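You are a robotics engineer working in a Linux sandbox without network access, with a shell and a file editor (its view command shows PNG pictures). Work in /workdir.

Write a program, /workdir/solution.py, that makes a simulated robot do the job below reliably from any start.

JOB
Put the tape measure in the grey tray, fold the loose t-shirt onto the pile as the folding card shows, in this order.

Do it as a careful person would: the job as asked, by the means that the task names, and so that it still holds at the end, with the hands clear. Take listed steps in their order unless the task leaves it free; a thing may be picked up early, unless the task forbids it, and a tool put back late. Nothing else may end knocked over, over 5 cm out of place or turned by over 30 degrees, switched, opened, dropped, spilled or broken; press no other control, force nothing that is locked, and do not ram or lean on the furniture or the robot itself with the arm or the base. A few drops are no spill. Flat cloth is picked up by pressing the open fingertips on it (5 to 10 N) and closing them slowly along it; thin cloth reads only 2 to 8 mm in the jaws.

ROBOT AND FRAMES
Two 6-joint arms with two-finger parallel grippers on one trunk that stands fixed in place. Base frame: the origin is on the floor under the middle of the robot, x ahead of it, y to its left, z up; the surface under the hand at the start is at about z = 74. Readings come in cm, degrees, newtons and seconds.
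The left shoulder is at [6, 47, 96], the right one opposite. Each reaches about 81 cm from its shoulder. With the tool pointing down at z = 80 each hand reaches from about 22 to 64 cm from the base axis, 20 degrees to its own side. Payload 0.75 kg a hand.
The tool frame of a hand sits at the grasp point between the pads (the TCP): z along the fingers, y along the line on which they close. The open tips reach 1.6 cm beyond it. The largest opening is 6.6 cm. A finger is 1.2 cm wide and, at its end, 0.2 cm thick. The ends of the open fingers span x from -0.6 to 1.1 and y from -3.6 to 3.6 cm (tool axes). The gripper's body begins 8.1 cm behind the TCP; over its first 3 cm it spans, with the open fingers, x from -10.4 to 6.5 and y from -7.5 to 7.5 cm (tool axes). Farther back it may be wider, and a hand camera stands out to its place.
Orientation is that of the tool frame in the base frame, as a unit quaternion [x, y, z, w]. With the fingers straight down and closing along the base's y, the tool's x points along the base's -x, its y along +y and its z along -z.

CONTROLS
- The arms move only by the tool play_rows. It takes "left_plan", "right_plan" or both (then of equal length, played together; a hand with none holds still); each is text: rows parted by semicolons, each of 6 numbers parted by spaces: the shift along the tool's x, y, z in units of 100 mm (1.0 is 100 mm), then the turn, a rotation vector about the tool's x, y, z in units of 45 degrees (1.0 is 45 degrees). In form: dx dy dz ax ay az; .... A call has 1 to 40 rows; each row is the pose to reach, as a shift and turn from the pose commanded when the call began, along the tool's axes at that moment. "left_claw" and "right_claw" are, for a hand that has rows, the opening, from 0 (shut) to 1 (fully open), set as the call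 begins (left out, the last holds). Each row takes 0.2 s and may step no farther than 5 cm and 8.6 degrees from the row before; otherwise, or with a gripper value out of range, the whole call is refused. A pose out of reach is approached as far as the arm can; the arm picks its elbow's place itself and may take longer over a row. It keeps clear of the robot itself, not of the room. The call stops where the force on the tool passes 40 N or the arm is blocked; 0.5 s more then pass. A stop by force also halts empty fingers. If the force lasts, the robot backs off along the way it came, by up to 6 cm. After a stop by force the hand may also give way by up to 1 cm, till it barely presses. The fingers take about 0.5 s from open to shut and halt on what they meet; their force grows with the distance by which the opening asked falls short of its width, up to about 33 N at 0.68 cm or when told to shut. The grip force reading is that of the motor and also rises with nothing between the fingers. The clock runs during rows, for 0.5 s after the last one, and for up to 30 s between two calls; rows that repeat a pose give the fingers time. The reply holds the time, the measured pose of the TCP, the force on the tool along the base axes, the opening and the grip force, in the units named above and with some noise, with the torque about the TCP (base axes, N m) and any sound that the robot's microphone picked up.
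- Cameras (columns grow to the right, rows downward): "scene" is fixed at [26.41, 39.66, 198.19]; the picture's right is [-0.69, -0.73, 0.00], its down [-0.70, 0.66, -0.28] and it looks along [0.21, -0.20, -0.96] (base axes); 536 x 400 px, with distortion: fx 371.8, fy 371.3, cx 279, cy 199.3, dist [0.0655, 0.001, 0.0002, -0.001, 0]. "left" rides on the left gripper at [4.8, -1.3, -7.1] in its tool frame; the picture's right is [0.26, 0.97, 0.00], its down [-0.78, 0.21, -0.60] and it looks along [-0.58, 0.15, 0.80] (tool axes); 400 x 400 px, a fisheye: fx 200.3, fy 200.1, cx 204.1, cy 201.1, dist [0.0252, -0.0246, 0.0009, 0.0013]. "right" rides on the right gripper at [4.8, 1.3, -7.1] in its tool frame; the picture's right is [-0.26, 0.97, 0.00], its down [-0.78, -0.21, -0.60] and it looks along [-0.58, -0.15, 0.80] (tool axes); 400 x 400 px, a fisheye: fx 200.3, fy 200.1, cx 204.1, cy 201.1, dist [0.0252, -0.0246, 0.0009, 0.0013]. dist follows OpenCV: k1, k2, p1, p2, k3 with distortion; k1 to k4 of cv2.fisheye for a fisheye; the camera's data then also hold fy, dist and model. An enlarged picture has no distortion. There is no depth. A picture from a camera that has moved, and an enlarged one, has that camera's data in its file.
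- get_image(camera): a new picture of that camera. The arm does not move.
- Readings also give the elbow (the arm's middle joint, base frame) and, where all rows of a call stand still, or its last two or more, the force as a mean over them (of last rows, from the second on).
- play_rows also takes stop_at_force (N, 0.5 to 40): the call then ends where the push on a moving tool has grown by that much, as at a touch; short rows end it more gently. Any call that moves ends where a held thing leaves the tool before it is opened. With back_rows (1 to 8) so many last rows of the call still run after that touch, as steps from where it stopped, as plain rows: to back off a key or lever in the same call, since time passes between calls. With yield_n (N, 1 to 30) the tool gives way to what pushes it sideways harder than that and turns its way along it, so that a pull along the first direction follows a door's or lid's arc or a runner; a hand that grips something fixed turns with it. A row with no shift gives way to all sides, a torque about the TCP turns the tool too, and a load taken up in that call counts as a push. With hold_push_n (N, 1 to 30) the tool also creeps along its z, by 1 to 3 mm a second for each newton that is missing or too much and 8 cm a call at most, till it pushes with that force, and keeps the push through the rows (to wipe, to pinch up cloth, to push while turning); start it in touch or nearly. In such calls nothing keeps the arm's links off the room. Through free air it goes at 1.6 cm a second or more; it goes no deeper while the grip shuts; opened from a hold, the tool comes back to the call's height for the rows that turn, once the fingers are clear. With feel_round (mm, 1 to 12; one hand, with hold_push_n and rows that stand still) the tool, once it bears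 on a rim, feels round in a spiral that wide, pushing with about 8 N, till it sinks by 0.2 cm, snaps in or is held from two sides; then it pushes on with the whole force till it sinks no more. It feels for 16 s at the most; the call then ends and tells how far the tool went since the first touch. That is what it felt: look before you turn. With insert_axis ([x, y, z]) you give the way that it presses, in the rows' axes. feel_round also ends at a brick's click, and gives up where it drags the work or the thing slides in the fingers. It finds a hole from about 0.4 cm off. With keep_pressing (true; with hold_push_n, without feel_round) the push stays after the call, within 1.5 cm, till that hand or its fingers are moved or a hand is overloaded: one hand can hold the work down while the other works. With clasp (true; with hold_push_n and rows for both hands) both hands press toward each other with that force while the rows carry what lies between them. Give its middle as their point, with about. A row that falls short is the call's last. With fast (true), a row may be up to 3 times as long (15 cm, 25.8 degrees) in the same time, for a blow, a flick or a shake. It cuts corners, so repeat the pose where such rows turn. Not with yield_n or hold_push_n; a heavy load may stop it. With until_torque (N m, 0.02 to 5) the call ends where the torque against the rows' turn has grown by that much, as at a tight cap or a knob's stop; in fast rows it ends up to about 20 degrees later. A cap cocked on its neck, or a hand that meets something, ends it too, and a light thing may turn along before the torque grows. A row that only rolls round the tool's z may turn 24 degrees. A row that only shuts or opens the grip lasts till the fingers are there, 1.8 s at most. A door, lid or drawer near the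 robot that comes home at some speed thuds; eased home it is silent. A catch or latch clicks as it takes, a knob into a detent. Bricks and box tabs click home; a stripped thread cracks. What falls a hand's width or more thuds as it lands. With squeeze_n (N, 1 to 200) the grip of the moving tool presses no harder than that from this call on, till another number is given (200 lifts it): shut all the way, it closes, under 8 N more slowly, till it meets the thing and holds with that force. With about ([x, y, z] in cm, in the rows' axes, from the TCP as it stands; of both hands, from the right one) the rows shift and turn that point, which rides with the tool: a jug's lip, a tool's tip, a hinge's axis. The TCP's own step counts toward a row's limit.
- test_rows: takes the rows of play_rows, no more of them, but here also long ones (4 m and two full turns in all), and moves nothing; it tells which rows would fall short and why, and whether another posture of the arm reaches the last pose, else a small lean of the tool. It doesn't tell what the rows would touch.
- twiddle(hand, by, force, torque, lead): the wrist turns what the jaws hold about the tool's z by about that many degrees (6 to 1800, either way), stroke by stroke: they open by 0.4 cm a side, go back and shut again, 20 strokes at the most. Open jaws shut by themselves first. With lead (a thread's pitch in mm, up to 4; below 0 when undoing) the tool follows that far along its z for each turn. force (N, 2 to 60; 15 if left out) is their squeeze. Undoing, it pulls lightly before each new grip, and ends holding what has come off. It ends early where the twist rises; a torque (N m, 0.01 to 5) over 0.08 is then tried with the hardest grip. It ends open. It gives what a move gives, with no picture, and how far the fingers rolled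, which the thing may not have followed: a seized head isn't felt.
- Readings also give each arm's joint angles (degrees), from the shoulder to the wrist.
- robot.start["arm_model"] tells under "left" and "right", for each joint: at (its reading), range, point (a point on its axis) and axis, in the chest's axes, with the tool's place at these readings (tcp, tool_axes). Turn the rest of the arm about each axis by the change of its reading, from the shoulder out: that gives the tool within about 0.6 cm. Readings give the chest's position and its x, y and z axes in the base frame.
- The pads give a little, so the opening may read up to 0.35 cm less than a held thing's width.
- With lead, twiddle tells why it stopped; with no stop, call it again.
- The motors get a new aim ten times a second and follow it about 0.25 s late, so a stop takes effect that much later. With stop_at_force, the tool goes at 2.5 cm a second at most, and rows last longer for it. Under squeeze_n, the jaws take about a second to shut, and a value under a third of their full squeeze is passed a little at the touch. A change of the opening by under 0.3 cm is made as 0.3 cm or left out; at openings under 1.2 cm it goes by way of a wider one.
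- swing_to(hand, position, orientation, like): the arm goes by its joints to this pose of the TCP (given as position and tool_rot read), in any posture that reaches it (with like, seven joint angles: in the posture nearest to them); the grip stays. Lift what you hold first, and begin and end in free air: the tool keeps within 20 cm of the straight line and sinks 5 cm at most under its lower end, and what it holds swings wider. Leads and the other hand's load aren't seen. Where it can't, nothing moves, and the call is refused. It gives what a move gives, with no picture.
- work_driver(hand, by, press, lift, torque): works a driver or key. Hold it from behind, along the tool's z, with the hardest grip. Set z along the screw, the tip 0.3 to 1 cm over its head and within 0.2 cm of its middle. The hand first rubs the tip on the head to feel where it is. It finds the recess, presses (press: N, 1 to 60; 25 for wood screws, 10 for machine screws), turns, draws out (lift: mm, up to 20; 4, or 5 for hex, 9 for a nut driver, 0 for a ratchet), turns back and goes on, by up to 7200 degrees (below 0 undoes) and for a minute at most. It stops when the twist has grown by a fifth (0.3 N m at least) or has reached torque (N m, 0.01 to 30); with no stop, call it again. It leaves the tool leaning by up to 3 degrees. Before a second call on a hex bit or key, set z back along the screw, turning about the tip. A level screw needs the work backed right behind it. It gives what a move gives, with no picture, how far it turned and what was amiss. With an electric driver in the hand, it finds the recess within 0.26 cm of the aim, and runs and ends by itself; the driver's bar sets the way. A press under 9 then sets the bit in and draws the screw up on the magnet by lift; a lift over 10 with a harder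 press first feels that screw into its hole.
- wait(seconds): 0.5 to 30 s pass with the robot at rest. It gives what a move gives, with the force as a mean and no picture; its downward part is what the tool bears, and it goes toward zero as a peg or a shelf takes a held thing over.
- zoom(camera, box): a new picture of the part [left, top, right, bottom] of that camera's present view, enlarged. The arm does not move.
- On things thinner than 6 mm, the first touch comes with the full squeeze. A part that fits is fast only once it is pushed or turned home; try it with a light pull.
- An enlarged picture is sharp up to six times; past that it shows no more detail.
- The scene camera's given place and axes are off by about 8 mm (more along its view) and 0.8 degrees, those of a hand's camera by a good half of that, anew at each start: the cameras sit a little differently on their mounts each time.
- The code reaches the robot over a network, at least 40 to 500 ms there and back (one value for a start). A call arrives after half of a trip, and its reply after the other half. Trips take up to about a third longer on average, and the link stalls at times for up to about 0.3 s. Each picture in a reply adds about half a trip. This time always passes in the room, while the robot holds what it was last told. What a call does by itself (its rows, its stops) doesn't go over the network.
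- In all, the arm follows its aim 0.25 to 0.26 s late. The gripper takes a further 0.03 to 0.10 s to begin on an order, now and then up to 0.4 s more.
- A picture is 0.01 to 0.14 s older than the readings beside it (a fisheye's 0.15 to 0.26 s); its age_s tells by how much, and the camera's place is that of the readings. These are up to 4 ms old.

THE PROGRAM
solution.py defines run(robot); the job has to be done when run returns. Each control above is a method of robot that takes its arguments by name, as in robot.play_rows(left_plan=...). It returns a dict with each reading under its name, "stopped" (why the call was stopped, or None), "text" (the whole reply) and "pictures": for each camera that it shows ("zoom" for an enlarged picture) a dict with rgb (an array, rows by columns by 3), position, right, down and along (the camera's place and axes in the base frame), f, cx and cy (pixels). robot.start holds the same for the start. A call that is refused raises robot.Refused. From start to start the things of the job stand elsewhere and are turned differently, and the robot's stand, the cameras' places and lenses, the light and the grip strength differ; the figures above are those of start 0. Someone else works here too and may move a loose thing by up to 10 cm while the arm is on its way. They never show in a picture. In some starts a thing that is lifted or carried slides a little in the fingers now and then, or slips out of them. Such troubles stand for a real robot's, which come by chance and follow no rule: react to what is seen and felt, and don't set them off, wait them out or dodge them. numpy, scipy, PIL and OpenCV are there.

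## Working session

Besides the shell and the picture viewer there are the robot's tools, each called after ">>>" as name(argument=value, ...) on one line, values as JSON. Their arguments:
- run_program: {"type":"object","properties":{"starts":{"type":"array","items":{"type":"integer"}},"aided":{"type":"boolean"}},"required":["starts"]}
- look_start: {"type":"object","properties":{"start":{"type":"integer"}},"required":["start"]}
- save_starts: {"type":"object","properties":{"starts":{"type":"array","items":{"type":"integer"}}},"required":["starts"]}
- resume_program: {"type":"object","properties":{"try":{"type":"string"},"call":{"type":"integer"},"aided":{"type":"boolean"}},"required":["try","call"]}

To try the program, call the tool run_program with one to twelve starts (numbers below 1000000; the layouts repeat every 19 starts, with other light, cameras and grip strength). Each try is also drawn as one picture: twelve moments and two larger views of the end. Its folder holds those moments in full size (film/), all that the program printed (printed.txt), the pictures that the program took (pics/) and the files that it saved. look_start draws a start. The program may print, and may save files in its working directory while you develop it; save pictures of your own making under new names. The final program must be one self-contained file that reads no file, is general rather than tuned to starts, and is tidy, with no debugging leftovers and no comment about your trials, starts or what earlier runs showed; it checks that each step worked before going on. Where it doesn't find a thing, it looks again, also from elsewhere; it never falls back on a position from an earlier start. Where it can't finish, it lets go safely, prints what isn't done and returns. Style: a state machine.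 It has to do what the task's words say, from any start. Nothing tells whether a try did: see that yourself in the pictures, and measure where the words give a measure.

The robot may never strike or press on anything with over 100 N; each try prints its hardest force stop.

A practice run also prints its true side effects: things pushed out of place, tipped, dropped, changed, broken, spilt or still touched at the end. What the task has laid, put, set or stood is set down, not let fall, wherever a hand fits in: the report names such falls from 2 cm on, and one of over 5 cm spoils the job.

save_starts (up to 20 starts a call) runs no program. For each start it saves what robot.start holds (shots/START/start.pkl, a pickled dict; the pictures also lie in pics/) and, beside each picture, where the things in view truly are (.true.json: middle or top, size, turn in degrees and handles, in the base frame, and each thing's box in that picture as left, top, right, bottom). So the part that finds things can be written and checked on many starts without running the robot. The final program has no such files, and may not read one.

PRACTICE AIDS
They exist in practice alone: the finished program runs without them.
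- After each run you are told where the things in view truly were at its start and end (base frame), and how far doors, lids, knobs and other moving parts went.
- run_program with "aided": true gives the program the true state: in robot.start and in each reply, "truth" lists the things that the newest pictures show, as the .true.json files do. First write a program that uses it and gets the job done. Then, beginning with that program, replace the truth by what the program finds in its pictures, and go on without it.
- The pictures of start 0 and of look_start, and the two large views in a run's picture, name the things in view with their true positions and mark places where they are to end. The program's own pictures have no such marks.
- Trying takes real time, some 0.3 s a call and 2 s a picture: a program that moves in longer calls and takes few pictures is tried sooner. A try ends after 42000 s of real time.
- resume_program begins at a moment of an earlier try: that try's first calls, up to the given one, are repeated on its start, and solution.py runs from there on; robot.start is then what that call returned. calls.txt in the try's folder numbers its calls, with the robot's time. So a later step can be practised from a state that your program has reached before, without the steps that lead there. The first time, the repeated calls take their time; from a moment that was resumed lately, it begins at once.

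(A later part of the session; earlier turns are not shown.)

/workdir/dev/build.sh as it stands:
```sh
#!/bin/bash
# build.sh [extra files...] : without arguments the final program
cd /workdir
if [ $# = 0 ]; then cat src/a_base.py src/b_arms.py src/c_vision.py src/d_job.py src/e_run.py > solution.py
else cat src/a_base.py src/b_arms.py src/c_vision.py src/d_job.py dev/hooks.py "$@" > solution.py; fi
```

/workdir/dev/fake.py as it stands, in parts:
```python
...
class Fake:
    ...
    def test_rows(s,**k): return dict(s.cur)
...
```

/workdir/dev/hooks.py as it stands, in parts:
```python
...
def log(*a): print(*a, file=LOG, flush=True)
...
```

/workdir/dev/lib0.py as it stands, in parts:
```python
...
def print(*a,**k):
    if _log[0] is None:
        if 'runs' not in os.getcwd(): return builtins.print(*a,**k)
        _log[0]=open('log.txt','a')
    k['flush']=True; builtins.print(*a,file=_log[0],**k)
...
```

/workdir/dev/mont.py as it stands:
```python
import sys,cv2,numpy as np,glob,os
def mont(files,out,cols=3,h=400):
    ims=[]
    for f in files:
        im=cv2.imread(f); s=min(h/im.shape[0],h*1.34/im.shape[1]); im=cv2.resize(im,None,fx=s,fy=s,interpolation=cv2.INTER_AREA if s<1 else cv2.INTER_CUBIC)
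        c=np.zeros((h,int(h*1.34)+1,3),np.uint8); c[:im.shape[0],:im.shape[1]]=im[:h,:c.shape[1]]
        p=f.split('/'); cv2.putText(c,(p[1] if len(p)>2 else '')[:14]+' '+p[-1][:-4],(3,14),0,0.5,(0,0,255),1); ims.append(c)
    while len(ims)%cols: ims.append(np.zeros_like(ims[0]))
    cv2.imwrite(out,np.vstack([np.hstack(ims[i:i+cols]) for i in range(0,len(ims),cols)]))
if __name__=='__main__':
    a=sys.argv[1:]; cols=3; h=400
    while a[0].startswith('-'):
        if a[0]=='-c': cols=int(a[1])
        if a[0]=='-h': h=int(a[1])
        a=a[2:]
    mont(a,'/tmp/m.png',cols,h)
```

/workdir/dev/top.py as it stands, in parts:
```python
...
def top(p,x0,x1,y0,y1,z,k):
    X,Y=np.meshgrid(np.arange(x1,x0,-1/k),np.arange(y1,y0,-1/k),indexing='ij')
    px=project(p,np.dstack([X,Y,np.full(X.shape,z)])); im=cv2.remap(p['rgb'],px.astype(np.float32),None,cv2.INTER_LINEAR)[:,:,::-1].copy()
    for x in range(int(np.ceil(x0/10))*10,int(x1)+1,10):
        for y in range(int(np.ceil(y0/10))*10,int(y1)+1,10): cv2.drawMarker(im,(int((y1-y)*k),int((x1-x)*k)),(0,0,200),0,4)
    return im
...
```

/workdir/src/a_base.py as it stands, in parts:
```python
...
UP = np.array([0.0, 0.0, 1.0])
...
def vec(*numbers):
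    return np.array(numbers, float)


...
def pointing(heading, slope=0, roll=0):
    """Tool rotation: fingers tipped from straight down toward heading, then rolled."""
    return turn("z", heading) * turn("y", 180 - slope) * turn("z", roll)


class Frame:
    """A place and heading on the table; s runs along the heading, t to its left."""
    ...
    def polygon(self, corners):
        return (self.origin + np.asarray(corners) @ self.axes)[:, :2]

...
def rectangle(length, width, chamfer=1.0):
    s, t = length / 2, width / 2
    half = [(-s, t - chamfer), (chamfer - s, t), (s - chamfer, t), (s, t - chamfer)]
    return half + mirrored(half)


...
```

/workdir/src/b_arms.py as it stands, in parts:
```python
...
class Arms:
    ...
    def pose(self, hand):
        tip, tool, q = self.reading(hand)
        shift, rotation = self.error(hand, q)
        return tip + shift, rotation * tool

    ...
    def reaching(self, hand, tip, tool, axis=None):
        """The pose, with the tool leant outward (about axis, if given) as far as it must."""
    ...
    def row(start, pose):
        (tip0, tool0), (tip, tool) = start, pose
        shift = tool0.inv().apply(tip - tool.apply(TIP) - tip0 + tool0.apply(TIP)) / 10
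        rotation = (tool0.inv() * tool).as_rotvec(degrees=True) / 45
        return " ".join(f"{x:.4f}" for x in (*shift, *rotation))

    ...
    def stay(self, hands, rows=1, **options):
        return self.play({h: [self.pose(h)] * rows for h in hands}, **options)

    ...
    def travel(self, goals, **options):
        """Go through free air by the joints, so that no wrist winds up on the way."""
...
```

>>> run_program(starts=[31,32,33,34,35,36,37,38,39,40,41,42], aided=true)

```text
start 31: the program ran to its end; ended at 74 s after 50 calls; force stops 0; side effects: none; picture: runs/013_start31/film.png
truly, at the start (base frame, cm): tape measure middle [34.1, -13.6, 74.9], turned -41.0 degrees; works tray top [44.3, -25.5, 74.4], turned -70.0 degrees; blue t-shirt middle [49.1, 9.0, 74.2], its own corners (two of the hem, then the upper outer ends) [[24.3, 23.2, 74.2], [27.8, -9.9, 74.2], [63.2, -14.9, 74.3], [57.9, 35.3, 74.3]], the middle of its top edge [69.3, 11.2, 74.2], 100% lying open; grey tray middle [44.3, -25.5, 75.0], turned -70.0 degrees
truly, at the end (base frame, cm): tape measure middle [44.7, -25.4, 75.3], turned 28.0 degrees; works tray top [44.3, -25.5, 74.4], turned -70.0 degrees; blue t-shirt middle [54.8, 11.9, 74.3], its own corners (two of the hem, then the upper outer ends) [[31.4, 28.1, 74.2], [32.2, -5.2, 74.2], [67.1, -12.4, 74.2], [66.8, 35.0, 74.1]], the middle of its top edge [74.8, 13.2, 74.2], 100% lying open; folded blue t-shirt middle [44.4, 48.9, 77.1], turned -105.0 degrees; folded blue t-shirt middle [44.2, 49.2, 75.0], turned -107.0 degrees

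start 32: the program ran to its end; ended at 45 s after 33 calls; force stops 0; side effects: none; picture: runs/013_start32/film.png
truly, at the start (base frame, cm): tape measure middle [28.7, -18.5, 74.9], turned -78.0 degrees; works tray top [48.2, -28.9, 74.4], turned -59.0 degrees; blue t-shirt middle [49.1, 9.0, 74.2], its own corners (two of the hem, then the upper outer ends) [[24.3, 23.2, 74.2], [27.8, -9.9, 74.2], [63.2, -14.9, 74.3], [57.9, 35.3, 74.3]], the middle of its top edge [69.3, 11.2, 74.2], 100% lying open; grey tray middle [48.2, -28.9, 75.0], turned -59.0 degrees
truly, at the end (base frame, cm): tape measure middle [28.7, -18.5, 74.9], turned -78.0 degrees; works tray top [48.2, -28.9, 74.4], turned -59.0 degrees; blue t-shirt middle [49.1, 9.0, 74.2], its own corners (two of the hem, then the upper outer ends) [[24.3, 23.2, 74.2], [27.8, -9.9, 74.2], [63.2, -14.9, 74.3], [57.9, 35.3, 74.3]], the middle of its top edge [69.3, 11.2, 74.2], 100% lying open; folded blue t-shirt middle [43.6, 48.2, 77.1], turned -86.0 degrees; folded blue t-shirt middle [43.6, 48.7, 75.0], turned -88.0 degrees; grey tray middle [48.2, -28.9, 75.0], turned -59.0 degrees

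start 33: the program ran to its end; ended at 76 s after 50 calls; force stops 0; side effects: none; picture: runs/013_start33/film.png
truly, at the start (base frame, cm): tape measure middle [30.6, -15.7, 74.9], turned -79.0 degrees; works tray top [43.6, -26.7, 74.4], turned -72.0 degrees; blue t-shirt middle [49.1, 9.0, 74.2], its own corners (two of the hem, then the upper outer ends) [[24.3, 23.2, 74.2], [27.8, -9.9, 74.2], [63.2, -14.9, 74.3], [57.9, 35.3, 74.3]], the middle of its top edge [69.3, 11.2, 74.2], 100% lying open; grey tray middle [43.6, -26.7, 75.0], turned -72.0 degrees
truly, at the end (base frame, cm): tape measure middle [43.7, -26.6, 75.3], turned -20.0 degrees; works tray top [43.6, -26.7, 74.4], turned -72.0 degrees; blue t-shirt middle [55.2, 12.1, 74.3], its own corners (two of the hem, then the upper outer ends) [[31.9, 28.5, 74.2], [32.5, -4.9, 74.2], [67.3, -12.3, 74.1], [67.2, 35.7, 74.1]], the middle of its top edge [75.2, 13.2, 74.2], 100% lying open; folded blue t-shirt middle [39.1, 48.0, 77.1], turned -98.0 degrees; folded blue t-shirt middle [38.9, 47.7, 75.0], turned -101.0 degrees; grey tray middle [43.6, -26.7, 75.0], turned -72.0 degrees

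start 34: the program ran to its end; ended at 73 s after 50 calls; force stops 0; side effects: none; picture: runs/013_start34/film.png
truly, at the start (base frame, cm): tape measure middle [29.8, -14.2, 74.9], turned -65.0 degrees; works tray top [42.2, -30.0, 74.4], turned -126.0 degrees; blue t-shirt middle [49.1, 9.0, 74.2], its own corners (two of the hem, then the upper outer ends) [[24.3, 23.2, 74.2], [27.8, -9.9, 74.2], [63.2, -14.9, 74.3], [57.9, 35.3, 74.3]], the middle of its top edge [69.3, 11.2, 74.2], 100% lying open; grey tray middle [42.2, -30.0, 75.0], turned -126.0 degrees
truly, at the end (base frame, cm): tape measure middle [42.6, -30.1, 75.3], turned -49.0 degrees; works tray top [42.2, -30.0, 74.4], turned -126.0 degrees; blue t-shirt middle [55.2, 12.0, 74.2], its own corners (two of the hem, then the upper outer ends) [[31.3, 27.4, 74.2], [33.1, -5.8, 74.2], [68.1, -12.2, 74.1], [65.8, 37.0, 74.2]], the middle of its top edge [75.3, 13.5, 74.2], 100% lying open; folded blue t-shirt middle [50.3, 47.0, 77.1], turned -81.0 degrees; folded blue t-shirt middle [50.3, 47.9, 75.0], turned -83.0 degrees

start 35: the program ran to its end; ended at 79 s after 50 calls; force stops 0; side effects: none; picture: runs/013_start35/film.png
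truly, at the start (base frame, cm): tape measure middle [34.4, -14.0, 74.9], turned -44.0 degrees; works tray top [33.7, -26.7, 74.4], turned -79.0 degrees; blue t-shirt middle [49.1, 9.0, 74.2], its own corners (two of the hem, then the upper outer ends) [[24.3, 23.2, 74.2], [27.8, -9.9, 74.2], [63.2, -14.9, 74.3], [57.9, 35.3, 74.3]], the middle of its top edge [69.3, 11.2, 74.2], 100% lying open; grey tray middle [33.7, -26.7, 75.0], turned -79.0 degrees
truly, at the end (base frame, cm): tape measure middle [33.8, -26.7, 75.3], turned -123.0 degrees; works tray top [33.7, -26.7, 74.4], turned -79.0 degrees; blue t-shirt middle [55.0, 11.9, 74.3], its own corners (two of the hem, then the upper outer ends) [[31.6, 28.2, 74.2], [32.2, -5.1, 74.2], [67.1, -12.6, 74.1], [66.8, 35.8, 74.1]], the middle of its top edge [75.0, 12.9, 74.2], 100% lying open; folded blue t-shirt middle [46.3, 49.5, 77.1], turned -72.0 degrees; folded blue t-shirt middle [46.1, 50.2, 75.0], turned -75.0 degrees

start 36: the program ran to its end; ended at 73 s after 50 calls; force stops 0; side effects: none; picture: runs/013_start36/film.png
truly, at the start (base frame, cm): tape measure middle [31.1, -20.7, 74.9], turned -89.0 degrees; works tray top [42.4, -27.5, 74.4], turned -63.0 degrees; blue t-shirt middle [49.1, 9.0, 74.2], its own corners (two of the hem, then the upper outer ends) [[24.3, 23.2, 74.2], [27.8, -9.9, 74.2], [63.2, -14.9, 74.3], [57.9, 35.3, 74.3]], the middle of its top edge [69.3, 11.2, 74.2], 100% lying open; grey tray middle [42.4, -27.5, 75.0], turned -63.0 degrees
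truly, at the end (base frame, cm): tape measure middle [42.8, -27.7, 75.3], turned -30.0 degrees; works tray top [42.4, -27.5, 74.4], turned -63.0 degrees; blue t-shirt middle [55.0, 11.8, 74.3], its own corners (two of the hem, then the upper outer ends) [[31.2, 27.5, 74.2], [32.7, -5.8, 74.2], [67.8, -12.3, 74.2], [66.2, 36.0, 74.1]], the middle of its top edge [75.0, 13.4, 74.2], 100% lying open; folded blue t-shirt middle [38.7, 48.6, 77.1], turned -85.0 degrees; folded blue t-shirt middle [38.7, 49.2, 75.0], turned -88.0 degrees

start 37: the program ran to its end; ended at 67 s after 50 calls; force stops 0; side effects: none; picture: runs/013_start37/film.png
truly, at the start (base frame, cm): tape measure middle [31.7, -23.5, 74.9], turned -62.0 degrees; works tray top [48.3, -25.2, 74.4], turned -83.0 degrees; blue t-shirt middle [49.1, 9.1, 74.2], its own corners (two of the hem, then the upper outer ends) [[24.3, 23.2, 74.2], [27.8, -9.9, 74.2], [63.2, -14.8, 74.3], [57.9, 35.4, 74.3]], the middle of its top edge [69.3, 11.2, 74.2], 100% lying open; grey tray middle [48.3, -25.2, 75.0], turned -83.0 degrees
truly, at the end (base frame, cm): tape measure middle [48.4, -25.0, 75.3], turned -49.0 degrees; works tray top [48.3, -25.2, 74.4], turned -83.0 degrees; blue t-shirt middle [55.1, 12.0, 74.3], its own corners (two of the hem, then the upper outer ends) [[31.3, 27.5, 74.2], [33.0, -5.8, 74.2], [68.1, -12.0, 74.2], [66.1, 36.4, 74.1]], the middle of its top edge [75.1, 13.7, 74.2], 100% lying open; folded blue t-shirt middle [47.3, 47.6, 77.1], turned -89.0 degrees; folded blue t-shirt middle [47.2, 47.9, 75.0], turned -92.0 degrees; grey tray middle [48.3, -25.2, 75.0], turned -83.0 degrees

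start 38: the program ran to its end; ended at 155 s after 103 calls; force stops 0; side effects: works tee is still touched; picture: runs/013_start38/film.png
truly, at the start (base frame, cm): tape measure middle [29.2, -17.6, 74.9], turned -51.0 degrees; works tray top [40.9, -30.4, 74.4], turned -58.0 degrees; blue t-shirt middle [49.1, 9.0, 74.2], its own corners (two of the hem, then the upper outer ends) [[24.3, 23.2, 74.2], [27.8, -9.9, 74.2], [63.2, -14.9, 74.3], [57.9, 35.3, 74.3]], the middle of its top edge [69.3, 11.2, 74.2], 100% lying open; grey tray middle [40.9, -30.4, 75.0], turned -58.0 degrees
truly, at the end (base frame, cm): tape measure middle [41.1, -30.5, 75.3], turned 29.0 degrees; works tray top [40.9, -30.4, 74.4], turned -58.0 degrees; blue t-shirt middle [51.2, 11.1, 74.8], its own corners (two of the hem, then the upper outer ends) [[27.2, 25.4, 74.2], [31.8, -1.8, 81.4], [63.3, -13.4, 74.2], [61.4, 36.6, 74.3]], the middle of its top edge [71.2, 12.1, 74.2], 99% lying open; folded blue t-shirt middle [41.7, 47.0, 77.1], turned -89.0 degrees; grey tray middle [40.9, -30.4, 75.0], turned -58.0 degrees; folded blue t-shirt middle [41.6, 47.4, 75.0], turned -91.0 degrees

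start 39: the program ran to its end; ended at 82 s after 50 calls; force stops 0; side effects: none; picture: runs/013_start39/film.png
truly, at the start (base frame, cm): tape measure middle [36.0, -22.0, 74.9], turned -80.0 degrees; works tray top [45.8, -24.9, 74.4], turned -93.0 degrees; blue t-shirt middle [49.1, 9.0, 74.2], its own corners (two of the hem, then the upper outer ends) [[24.3, 23.2, 74.2], [27.8, -9.9, 74.2], [63.2, -14.9, 74.3], [57.9, 35.3, 74.3]], the middle of its top edge [69.3, 11.2, 74.2], 100% lying open; grey tray middle [45.8, -24.9, 75.0], turned -93.0 degrees
truly, at the end (base frame, cm): tape measure middle [45.9, -24.8, 75.3], turned -66.0 degrees; works tray top [45.8, -24.9, 74.4], turned -93.0 degrees; blue t-shirt middle [55.5, 12.4, 74.3], its own corners (two of the hem, then the upper outer ends) [[31.9, 28.5, 74.2], [33.1, -4.9, 74.2], [68.0, -11.7, 74.1], [67.0, 36.1, 74.1]], the middle of its top edge [75.5, 13.9, 74.2], 100% lying open; folded blue t-shirt middle [39.8, 47.8, 77.1], turned -81.0 degrees; folded blue t-shirt middle [39.8, 48.7, 75.0], turned -83.0 degrees; grey tray middle [45.8, -24.9, 75.0], turned -93.0 degrees

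start 40: the program ran to its end; ended at 88 s after 50 calls; force stops 0; side effects: none; picture: runs/013_start40/film.png
truly, at the start (base frame, cm): tape measure middle [35.6, -25.0, 74.9], turned -83.0 degrees; works tray top [47.1, -25.8, 74.4], turned -68.0 degrees; blue t-shirt middle [49.1, 9.0, 74.2], its own corners (two of the hem, then the upper outer ends) [[24.3, 23.2, 74.2], [27.8, -9.9, 74.2], [63.2, -14.9, 74.3], [57.9, 35.3, 74.3]], the middle of its top edge [69.3, 11.2, 74.2], 100% lying open; grey tray middle [47.1, -25.8, 75.0], turned -68.0 degrees
truly, at the end (base frame, cm): tape measure middle [47.5, -25.6, 75.3], turned -56.0 degrees; works tray top [47.1, -25.8, 74.4], turned -68.0 degrees; blue t-shirt middle [55.3, 12.3, 74.3], its own corners (two of the hem, then the upper outer ends) [[31.7, 28.3, 74.2], [32.9, -5.0, 74.2], [67.8, -11.7, 74.1], [67.0, 35.5, 74.1]], the middle of its top edge [75.3, 13.9, 74.2], 100% lying open; grey tray middle [47.1, -25.8, 75.0], turned -68.0 degrees; folded blue t-shirt middle [39.8, 45.4, 77.1], turned -93.0 degrees; folded blue t-shirt middle [39.7, 45.4, 75.0], turned -96.0 degrees

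start 41: the program ran to its end; ended at 86 s after 50 calls; force stops 0; side effects: none; picture: runs/013_start41/film.png
truly, at the start (base frame, cm): tape measure middle [30.3, -22.2, 74.9], turned -56.0 degrees; works tray top [49.6, -28.9, 74.4], turned -79.0 degrees; blue t-shirt middle [49.1, 9.0, 74.2], its own corners (two of the hem, then the upper outer ends) [[24.3, 23.2, 74.2], [27.8, -9.9, 74.2], [63.2, -14.9, 74.3], [57.9, 35.3, 74.3]], the middle of its top edge [69.3, 11.2, 74.2], 100% lying open; grey tray middle [49.6, -28.9, 75.0], turned -79.0 degrees
truly, at the end (base frame, cm): tape measure middle [49.8, -29.4, 75.3], turned -26.0 degrees; works tray top [49.6, -28.9, 74.4], turned -79.0 degrees; blue t-shirt middle [55.4, 12.3, 74.3], its own corners (two of the hem, then the upper outer ends) [[31.5, 27.6, 74.2], [33.4, -5.7, 74.2], [68.6, -11.5, 74.2], [66.6, 36.2, 74.1]], the middle of its top edge [75.3, 14.3, 74.2], 100% lying open; folded blue t-shirt middle [43.4, 49.6, 77.1], turned -95.0 degrees; folded blue t-shirt middle [43.2, 49.5, 75.0], turned -98.0 degrees; grey tray middle [49.6, -28.9, 75.0], turned -79.0 degrees

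start 42: the program ran to its end; ended at 68 s after 50 calls; force stops 0; side effects: none; picture: runs/013_start42/film.png
truly, at the start (base frame, cm): tape measure middle [36.2, -20.1, 74.9], turned -60.0 degrees; works tray top [47.7, -25.5, 74.4], turned -70.0 degrees; blue t-shirt middle [49.1, 9.1, 74.2], its own corners (two of the hem, then the upper outer ends) [[24.3, 23.2, 74.2], [27.8, -9.9, 74.2], [63.2, -14.8, 74.3], [57.9, 35.4, 74.3]], the middle of its top edge [69.3, 11.2, 74.2], 100% lying open; grey tray middle [47.7, -25.5, 75.0], turned -70.0 degrees
truly, at the end (base frame, cm): tape measure middle [48.2, -25.4, 75.3], turned -14.0 degrees; works tray top [47.7, -25.5, 74.4], turned -70.0 degrees; blue t-shirt middle [55.4, 12.1, 74.3], its own corners (two of the hem, then the upper outer ends) [[31.5, 27.6, 74.2], [33.3, -5.7, 74.2], [68.5, -11.8, 74.2], [66.7, 36.0, 74.1]], the middle of its top edge [75.3, 14.0, 74.2], 100% lying open; folded blue t-shirt middle [39.9, 49.2, 77.1], turned -76.0 degrees; folded blue t-shirt middle [39.8, 50.2, 75.0], turned -79.0 degrees
```

```bash
cd /workdir; tail -12 runs/013_start31/log.txt | cut -c1-200;  grep -A12 "== spread" runs/013_start38/log.txt | cut -c1-200; grep -A2 TRIAL runs/013_start38/log.txt | cut -c1-200; python3 dev/mont.py -c 4 -h 330 runs/013_start31/v0[3-5]*.png runs/013_start33/v03*.png runs/013_start38/h*.png runs/013_start38/v*up*.png
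```

```text
         ~~~~~~~^^
  File "solution.py", line 635, in run
    state = self.enter(state)
  File "solution.py", line 1096, in enter
    nxt = state()
  File "solution.py", line 1141, in spread_face_down
    pose = arms.reaching('right', shirt.point(s + deep, t, opening / 2 * np.sin(np.radians(tilt))), tool, tool.apply([0, 1, 0]))
  File "solution.py", line 223, in reaching
    raise GiveUp(f"the {hand} hand cannot reach {np.round(tip)}")
<run_path>.GiveUp: the right hand cannot reach [31. 23. 74.]

end 73.3 583
== spread_face_down #37 t=56.8 real=167
  shirt [26.8  6.1] 5.6 pile [41.9 46.5] centre=[41.7,47.0,77.1] yaw=-89.0 centre=[41.6,47.4,75.0] yaw=-91.0 lane 8.5
  #44 pinched | l [67.2 19.7 75. ] F[-2  0 10] w0.41 | r [ 49.2 -62.7  95.5] F[ 5 -2  0] w6.59
  #45 pulled | l [73.3 21.1 75.4] F[-12   5   4] w0.41 | r [ 49.2 -62.7  95.5] F[ 4 -2  0] w6.59
  shirt [32.9 10.2] 2.5 pile [41.9 46.5] centre=[41.7,47.0,77.1] yaw=-89.0 centre=[41.6,47.4,75.0] yaw=-91.0 lane 8.5
TRIAL 0 c t=10 hem s=-0.0
    [1.2 0. ] 1.6 tilt -15.1 | [1.2 0.2] 1.6 tilt -15.0 | [1.  0.6] 1.2 tilt -15.6 w 0.16
TRIAL 1 e t=3.5 hem s=-1.0
  #69 pressed | l [41.3 72.3 96. ] F[-2 -1  0] w3.0 | r [31.7 14.  75.4] F[ -6 -13   9] w2.97
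  #70 slid | l [41.3 72.4 96. ] F[-2 -1  0] w3.0 | r [34.5 15.7 75.4] F[ -4 -12   4] w2.97
    [2.8 1.9] 1.4 tilt -36.2 w 0.22
TRIAL 2 a t=-3.5 hem s=-1.0
    [1.  0.4] 1.3 tilt -0.3 | [1.1 0.6] 0.9 tilt -0.7 | [1.3 0.6] 0.9 tilt -0.9 w 0.24
TRIAL 0 c t=10 hem s=-0.0
    [1.2 0. ] 1.6 tilt -15.1 | [1.2 0.2] 1.6 tilt -15.0 | [1.  0.6] 1.2 tilt -15.6 w 0.16
TRIAL 1 e t=3.5 hem s=-1.0
  #69 pressed | l [41.3 72.3 96. ] F[-2 -1  0] w3.0 | r [31.7 14.  75.4] F[ -6 -13   9] w2.97
  #70 slid | l [41.3 72.4 96. ] F[-2 -1  0] w3.0 | r [34.5 15.7 75.4] F[ -4 -12   4] w2.97
--
TRIAL 2 a t=-3.5 hem s=-1.0
    [1.  0.4] 1.3 tilt -0.3 | [1.1 0.6] 0.9 tilt -0.7 | [1.3 0.6] 0.9 tilt -0.9 w 0.24
TRIAL 3 d t=-10 hem s=-1.9
    [2.2 0.4] 1.4 tilt -7.7 | [2.2 0.4] 1.1 tilt -7.5 | [2.1 0.6] 0.8 tilt -7.6 w 0.41
end 154.2 1253
```

View /tmp/m.png

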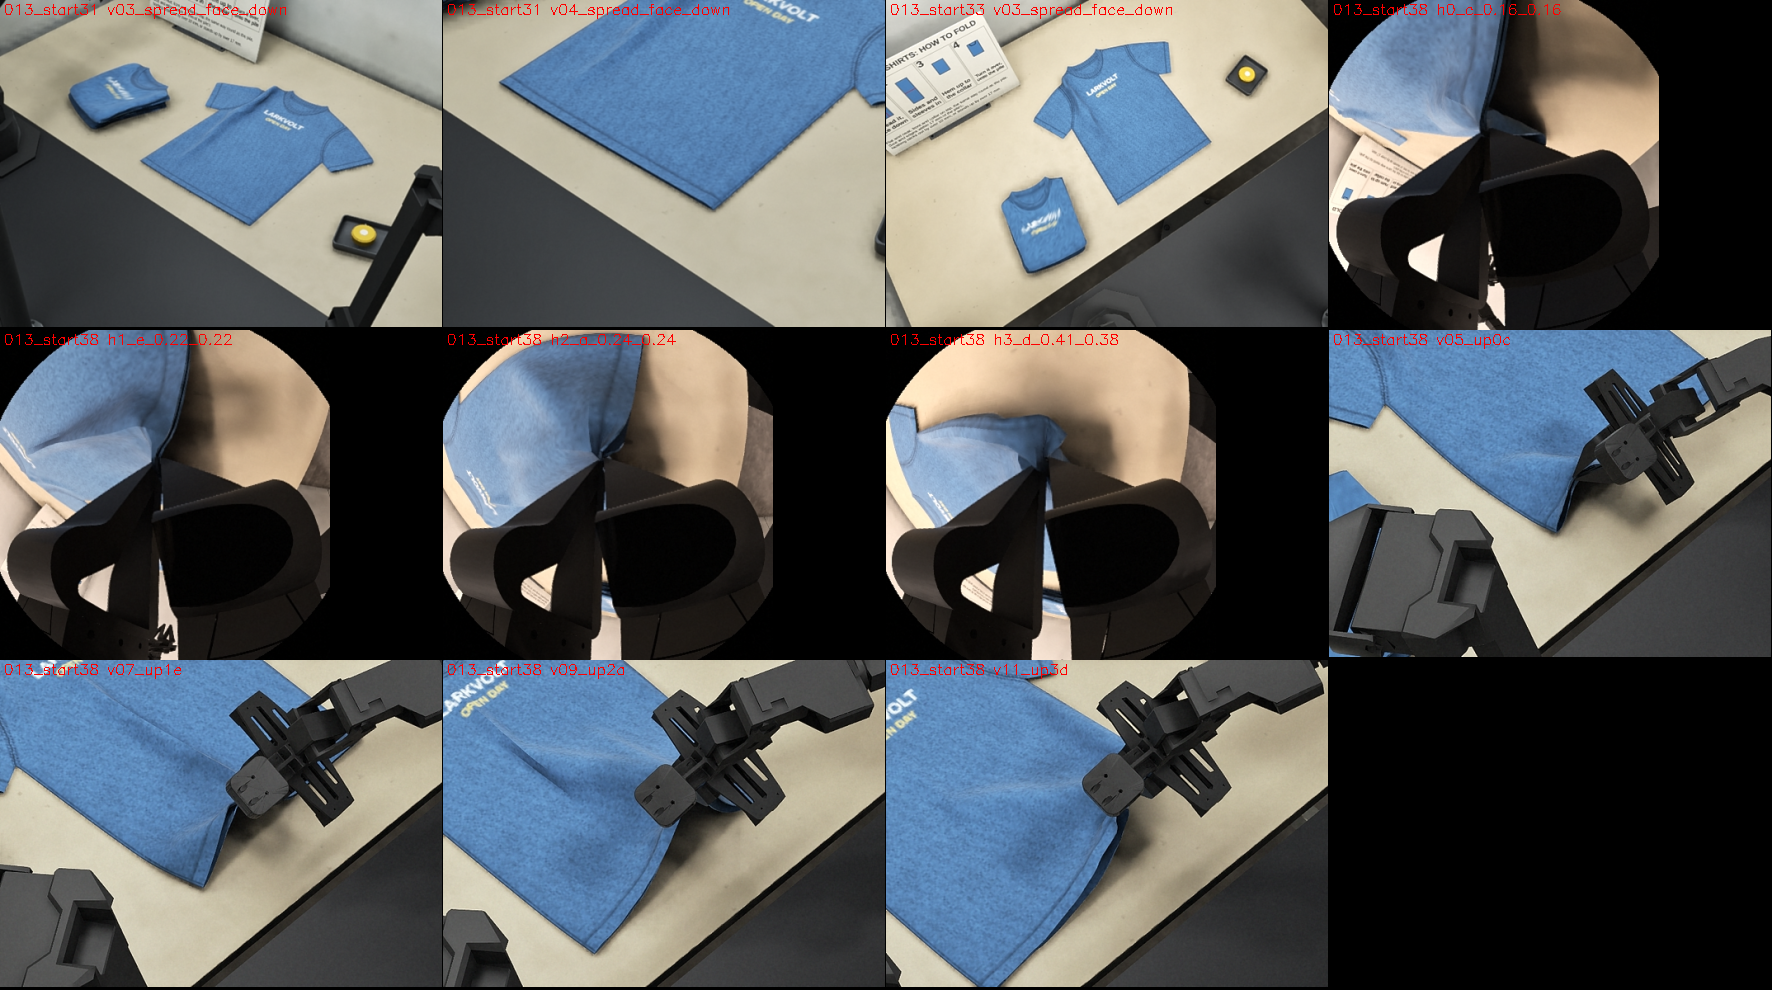

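```bash
cd /workdir; cat > dev/v_14.py <<'E'
class J(DevJob):
    def run(self):
        arms = self.arms
        for roll in (90, -90):
            arms.travel({'right': (vec(32, 12, 86), pointing(10, 0, roll))}, opening=6.6)
            arms.stay(['right'], 3)
            for tilt in (0, 5, 10, 15):
                for yaw in (-5, 6, 16, 26):
                    out = []
                    for z in (74.2, 76):
                        tool = pointing(yaw, tilt, roll); res = None
                        try:
                            xs = np.arange(31, 22, -0.25); poses = []
                            for x in xs:
                                try: poses.append((x, arms.reaching('right', vec(x, 17, z), tool, tool.apply([0, 1, 0]))))
                                except GiveUp: pass
                            plan = '; '.join(arms.row(arms.pose('right'), p) for _, p in poses)
                            r = arms.robot.test_rows(right_plan=plan)
                            import re
                            m = re.findall(r'row (\d+)[^;|]*?body', r['text'])
                            lean = np.degrees(np.arccos(-poses[len(poses) // 2][1][1].apply(UP)[2]))
                            if (tilt, yaw, z, roll) == (5, 6, 74.2, 90): log(r['text'][:700])
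                            res = (poses[0][0], poses[int(m[0]) - 1][0] if m else None, round(lean))
                        except Exception as e: res = repr(e)[:60]
                        out.append(res)
                    log(roll, 'tilt', tilt, 'yaw', yaw, *out)
def make(robot): return J(robot)
E
dev/build.sh dev/v_14.py
```

```text
(no output)
```

>>> run_program(starts=[31])

```text
start 31: the program ran to its end; ended at 2 s after 2 calls; force stops 0; side effects: none; picture: runs/014_start31/film.png
truly, at the start (base frame, cm): tape measure middle [34.1, -13.6, 74.9], turned -41.0 degrees; works tray top [44.3, -25.5, 74.4], turned -70.0 degrees; blue t-shirt middle [49.1, 9.0, 74.2], its own corners (two of the hem, then the upper outer ends) [[24.3, 23.2, 74.2], [27.8, -9.9, 74.2], [63.2, -14.9, 74.3], [57.9, 35.3, 74.3]], the middle of its top edge [69.3, 11.2, 74.2], 100% lying open; grey tray middle [44.3, -25.5, 75.0], turned -70.0 degrees
truly, at the end (base frame, cm): tape measure middle [34.1, -13.6, 74.9], turned -41.0 degrees; works tray top [44.3, -25.5, 74.4], turned -70.0 degrees; blue t-shirt middle [49.1, 9.0, 74.2], its own corners (two of the hem, then the upper outer ends) [[24.3, 23.2, 74.2], [27.8, -9.9, 74.2], [63.2, -14.9, 74.3], [57.9, 35.3, 74.3]], the middle of its top edge [69.3, 11.2, 74.2], 100% lying open; grey tray middle [44.3, -25.5, 75.0], turned -70.0 degrees
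```

```bash
cd /workdir; sed 's/np.float64//g' runs/014_start31/log.txt | cut -c1-700
```

```text
  ! #1 play_rows None right hand out of reach, approached as far as the arm can: row 5 (row 5: the arm would meet the other arm; short by 2.5 cm and 6.0 degrees)
py", line 305, in travel
    self.swing(h, tip + UP * 4, tool, last[h])
    ~~~~~~~~~~^^^^^^^^^^^^^^^^^^^^^^^^^^^^^^^^
  File "solution.py", line 311, in swing
    self.call("swing_to", hand=hand, like=[float(x) for x in like],
    ~~~~~~~~~^^^^^^^^^^^^^^^^^^^^^^^^^^^^^^^^^^^^^^^^^^^^^^^^^^^^^^
              position=(tip - tool.apply(TIP)).tolist(), orientation=tool.as_quat().tolist())
              ^^^^^^^^^^^^^^^^^^^^^^^^^^^^^^^^^^^^^^^^^^^^^^^^^^^^^^^^^^^^^^^^^^^^^^^^^^^^^^^
  File "solution.py", line 1077, in call
    r = super().call(name, **k); self.n += 1
  File "solution.py", line 149, in call
    reply = getattr(self.robot, name)(**arguments)
           ~~~~~~~~~~~~^^
Refused: it found no way there; nothing moved

end 1.6 4
```

```bash
cd /workdir; sed -i "s/^        arms = self.arms$/        arms = self.arms; arms.travel({'left': (vec(40, 55, 98), pointing(0))})/" dev/v_14.py; dev/build.sh dev/v_14.py
```

```text
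(no output)
```

>>> run_program(starts=[31], aided=true)

```text
start 31: the program ran to its end; ended at 30 s after 69 calls; force stops 0; side effects: none; picture: runs/015_start31/film.png
truly, at the start (base frame, cm): tape measure middle [34.1, -13.6, 74.9], turned -41.0 degrees; works tray top [44.3, -25.5, 74.4], turned -70.0 degrees; blue t-shirt middle [49.1, 9.0, 74.2], its own corners (two of the hem, then the upper outer ends) [[24.3, 23.2, 74.2], [27.8, -9.9, 74.2], [63.2, -14.9, 74.3], [57.9, 35.3, 74.3]], the middle of its top edge [69.3, 11.2, 74.2], 100% lying open; grey tray middle [44.3, -25.5, 75.0], turned -70.0 degrees
truly, at the end (base frame, cm): tape measure middle [34.1, -13.6, 74.9], turned -41.0 degrees; works tray top [44.3, -25.5, 74.4], turned -70.0 degrees; blue t-shirt middle [49.1, 9.0, 74.2], its own corners (two of the hem, then the upper outer ends) [[24.3, 23.2, 74.2], [27.8, -9.9, 74.2], [63.2, -14.9, 74.3], [57.9, 35.3, 74.3]], the middle of its top edge [69.3, 11.2, 74.2], 100% lying open; folded blue t-shirt middle [44.4, 48.9, 77.1], turned -105.0 degrees; folded blue t-shirt middle [44.2, 49.2, 75.0], turned -107.0 degrees; grey tray middle [44.3, -25.5, 75.0], turned -70.0 degrees
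```

```bash
cd /workdir; sed 's/np.float64//g' runs/015_start31/log.txt | cut -c1-700
```

```text
90 tilt 0 yaw -5 ((31.0), (24.75), 24) ((31.0), (23.25), 24)
90 tilt 0 yaw 6 ((31.0), (24.0), 26) ((31.0), (22.5), 26)
90 tilt 0 yaw 16 ((31.0), (22.75), 30) ((31.0), (22.5), 29)
90 tilt 0 yaw 26 ((26.75), (22.25), 34) ((28.5), None, 33)
90 tilt 5 yaw -5 ((31.0), (25.5), 24) ((31.0), (23.75), 23)
right hand would fall short: row 26, 27, 28, 29, 30, 31, 32, 33, 34, 35, 36 (row 26: the arm would meet the robot's body; short by 0.5 cm and 1.0 degrees; no clear posture reaches the last pose from here)
90 tilt 5 yaw 6 ((31.0), (24.75), 24) ((31.0), (23.25), 24)
90 tilt 5 yaw 16 ((31.0), (24.25), 25) ((31.0), (23.0), 25)
90 tilt 5 yaw 26 ((28.75), (23.25), 28) ((30.5), (22.75), 28)
90 tilt 10 yaw -5 ((31.0), (26.5), 23) ((31.0), (26.0), 23)
90 tilt 10 yaw 6 ((31.0), (25.75), 23) ((31.0), (25.0), 23)
90 tilt 10 yaw 16 ((31.0), (25.0), 23) ((31.0), (24.25), 23)
90 tilt 10 yaw 26 ((31.0), (24.25), 25) ((31.0), (23.5), 25)
90 tilt 15 yaw -5 ((31.0), (27.25), 26) ((31.0), (26.75), 25)
90 tilt 15 yaw 6 ((31.0), (26.5), 24) ((31.0), (26.0), 24)
90 tilt 15 yaw 16 ((31.0), (26.0), 23) ((31.0), (25.25), 23)
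90 tilt 15 yaw 26 ((31.0), (25.25), 23) ((31.0), (24.5), 23)
-90 tilt 0 yaw -5 ((31.0), (25.0), 24) ((31.0), (23.5), 24)
-90 tilt 0 yaw 6 ((31.0), (24.0), 26) ((31.0), (22.75), 26)
-90 tilt 0 yaw 16 ((31.0), (23.25), 30) ((31.0), (22.5), 29)
-90 tilt 0 yaw 26 ((26.75), (22.25), 34) ((28.5), None, 33)
-90 tilt 5 yaw -5 ((31.0), (25.75), 24) ((31.0), (24.0), 23)
-90 tilt 5 yaw 6 ((31.0), (25.0), 24) ((31.0), (23.5), 24)
-90 tilt 5 yaw 16 ((31.0), (24.5), 25) ((31.0), (23.25), 25)
-90 tilt 5 yaw 26 ((28.75), (23.5), 28) ((30.5), (22.75), 28)
-90 tilt 10 yaw -5 ((31.0), (26.5), 23) ((31.0), (26.0), 23)
-90 tilt 10 yaw 6 ((31.0), (26.0), 23) ((31.0), (25.0), 23)
-90 tilt 10 yaw 16 ((31.0), (25.25), 23) ((31.0), (24.25), 23)
-90 tilt 10 yaw 26 ((31.0), (24.5), 25) ((31.0), (23.5), 25)
-90 tilt 15 yaw -5 ((31.0), (27.5), 26) ((31.0), (26.75), 25)
-90 tilt 15 yaw 6 ((31.0), (26.75), 24) ((31.0), (26.25), 24)
-90 tilt 15 yaw 16 ((31.0), (26.25), 23) ((31.0), (25.75), 23)
-90 tilt 15 yaw 26 ((31.0), (25.5), 23) ((31.0), (24.75), 23)
end 20.2 92
```

```bash
cd /workdir; cat > /tmp/p.py <<'E'
import sys,glob,pickle
exec(open('/workdir/dev/top.py').read().split("if __name__")[0])
ims=[]
for n in (31,33,35,36,37,40):
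    D=pickle.load(open(sorted(glob.glob(f'/workdir/runs/013_start{n}/v*_spread_face_down.pkl'))[0],'rb'))
    T=[t for t in D['truth'] if 'folded' in t['name']]; print(n,D['pic']['position'].round(),T)
    c=T[0]['centre']; k=16; x0,x1,y0,y1=c[0]-16,c[0]+16,c[1]-16,c[1]+16
    im=top(D['pic'],x0,x1,y0,y1,78.2,k)
    P=Frame(c,T[0]['yaw']+90).polygon(rectangle(22.9,18.9,0))
    cv2.polylines(im,[np.int32(np.c_[(y1-P[:,1])*k,(x1-P[:,0])*k])],True,(0,0,255),1); ims.append(im)
cv2.imwrite('/tmp/m.png',np.vstack([np.hstack(ims[:3]),np.hstack(ims[3:])]))
E
python3 /tmp/p.py | cut -c1-420
```

```text
31 [-61. -88. 198.] [{'name': 'folded blue t-shirt', 'centre': [44.4, 48.9, 77.1], 'size': [18.9, 22.9, 2.1], 'yaw': -105.0, 'tilt': 0, 'foot_top_z': [76.1, 78.2]}, {'name': 'folded blue t-shirt', 'centre': [44.2, 49.2, 75.0], 'size': [18.9, 22.9, 2.1], 'yaw': -107.0, 'tilt': 0, 'foot_top_z': [73.8, 76.2]}]
33 [ 20.  37. 197.] [{'name': 'folded blue t-shirt', 'centre': [39.1, 48.0, 77.1], 'size': [18.9, 22.9, 2.1], 'yaw': -98.0, 'tilt': 0, 'foot_top_z': [76.1, 78.2]}, {'name': 'folded blue t-shirt', 'centre': [38.9, 47.7, 75.0], 'size': [18.9, 22.9, 2.1], 'yaw': -101.0, 'tilt': 0, 'foot_top_z': [73.8, 76.2]}]
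35 [-18. -80. 233.] [{'name': 'folded blue t-shirt', 'centre': [46.3, 49.5, 77.1], 'size': [18.9, 22.9, 2.1], 'yaw': -72.0, 'tilt': 0, 'foot_top_z': [76.1, 78.2]}, {'name': 'folded blue t-shirt', 'centre': [46.1, 50.2, 75.0], 'size': [18.9, 22.9, 2.1], 'yaw': -75.0, 'tilt': 0, 'foot_top_z': [73.8, 76.2]}]
36 [-51. -91. 206.] [{'name': 'folded blue t-shirt', 'centre': [38.7, 48.6, 77.1], 'size': [18.9, 22.9, 2.1], 'yaw': -85.0, 'tilt': 0, 'foot_top_z': [76.1, 78.2]}, {'name': 'folded blue t-shirt', 'centre': [38.7, 49.2, 75.0], 'size': [18.9, 22.9, 2.1], 'yaw': -88.0, 'tilt': 0, 'foot_top_z': [73.8, 76.2]}]
37 [-29. -50. 195.] [{'name': 'folded blue t-shirt', 'centre': [47.3, 47.6, 77.1], 'size': [18.9, 22.9, 2.1], 'yaw': -89.0, 'tilt': 0, 'foot_top_z': [76.1, 78.2]}, {'name': 'folded blue t-shirt', 'centre': [47.2, 47.9, 75.0], 'size': [18.9, 22.9, 2.1], 'yaw': -92.0, 'tilt': 0, 'foot_top_z': [73.8, 76.2]}]
40 [ 14.  49. 227.] [{'name': 'folded blue t-shirt', 'centre': [39.8, 45.4, 77.1], 'size': [18.9, 22.9, 2.1], 'yaw': -93.0, 'tilt': 0, 'foot_top_z': [76.1, 78.2]}, {'name': 'folded blue t-shirt', 'centre': [39.7, 45.4, 75.0], 'size': [18.9, 22.9, 2.1], 'yaw': -96.0, 'tilt': 0, 'foot_top_z': [73.8, 76.2]}]Traceback (most recent call last):
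  File "/tmp/p.py", line 11, in <module>
    cv2.imwrite('/tmp/m.png',np.vstack([np.hstack(ims[:3]),np.hstack(ims[3:])]))
                             ~~~~~~~~~^^^^^^^^^^^^^^^^^^^^^^^^^^^^^^^^^^^^^^^^^
    return _nx.concatenate(arrs, 0, dtype=dtype, casting=casting)
           ~~~~~~~~~~~~~~~^^^^^^^^^^^^^^^^^^^^^^^^^^^^^^^^^^^^^^^
ValueError: all the input array dimensions except for the concatenation axis must match exactly, but along dimension 1, the array at index 0 has size 1537 and the array at index 1 has size 1536
```

View /tmp/m.png

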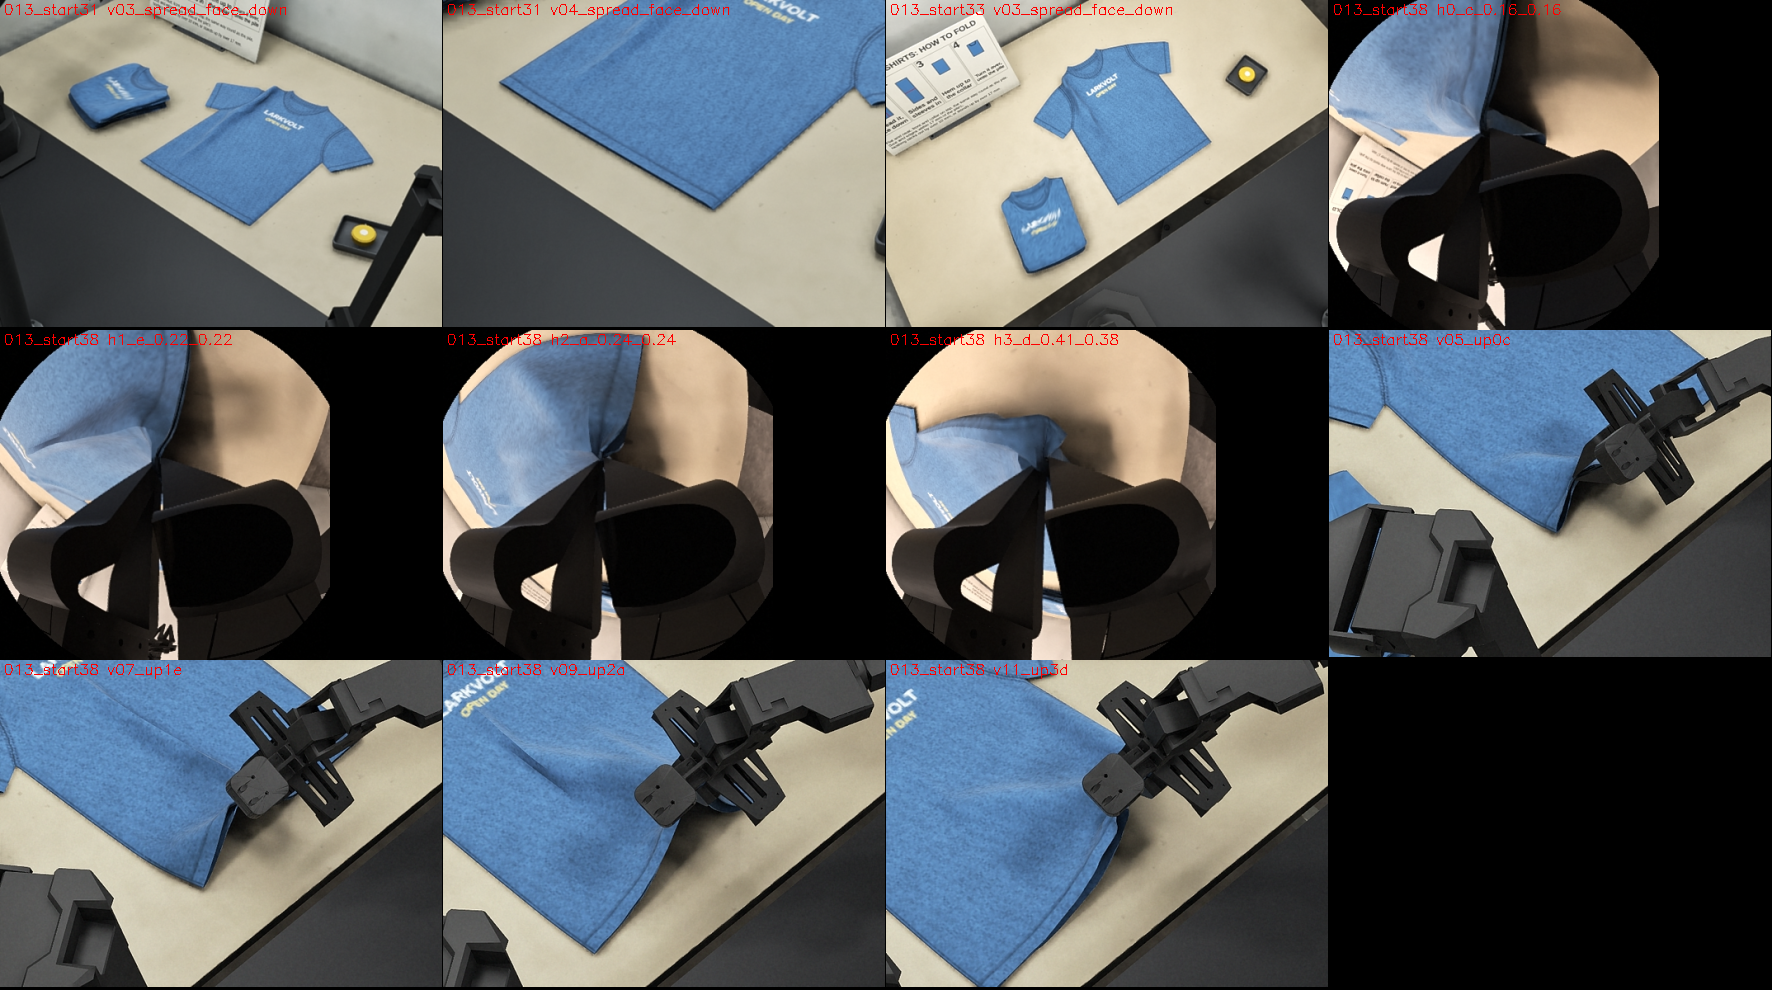

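```bash
cd /workdir; sed -i 's/ims.append(im)$/ims.append(im[:510,:510])/; s/; print(n,D.*$//' /tmp/p.py; python3 /tmp/p.py
```

```text
(no output)
```

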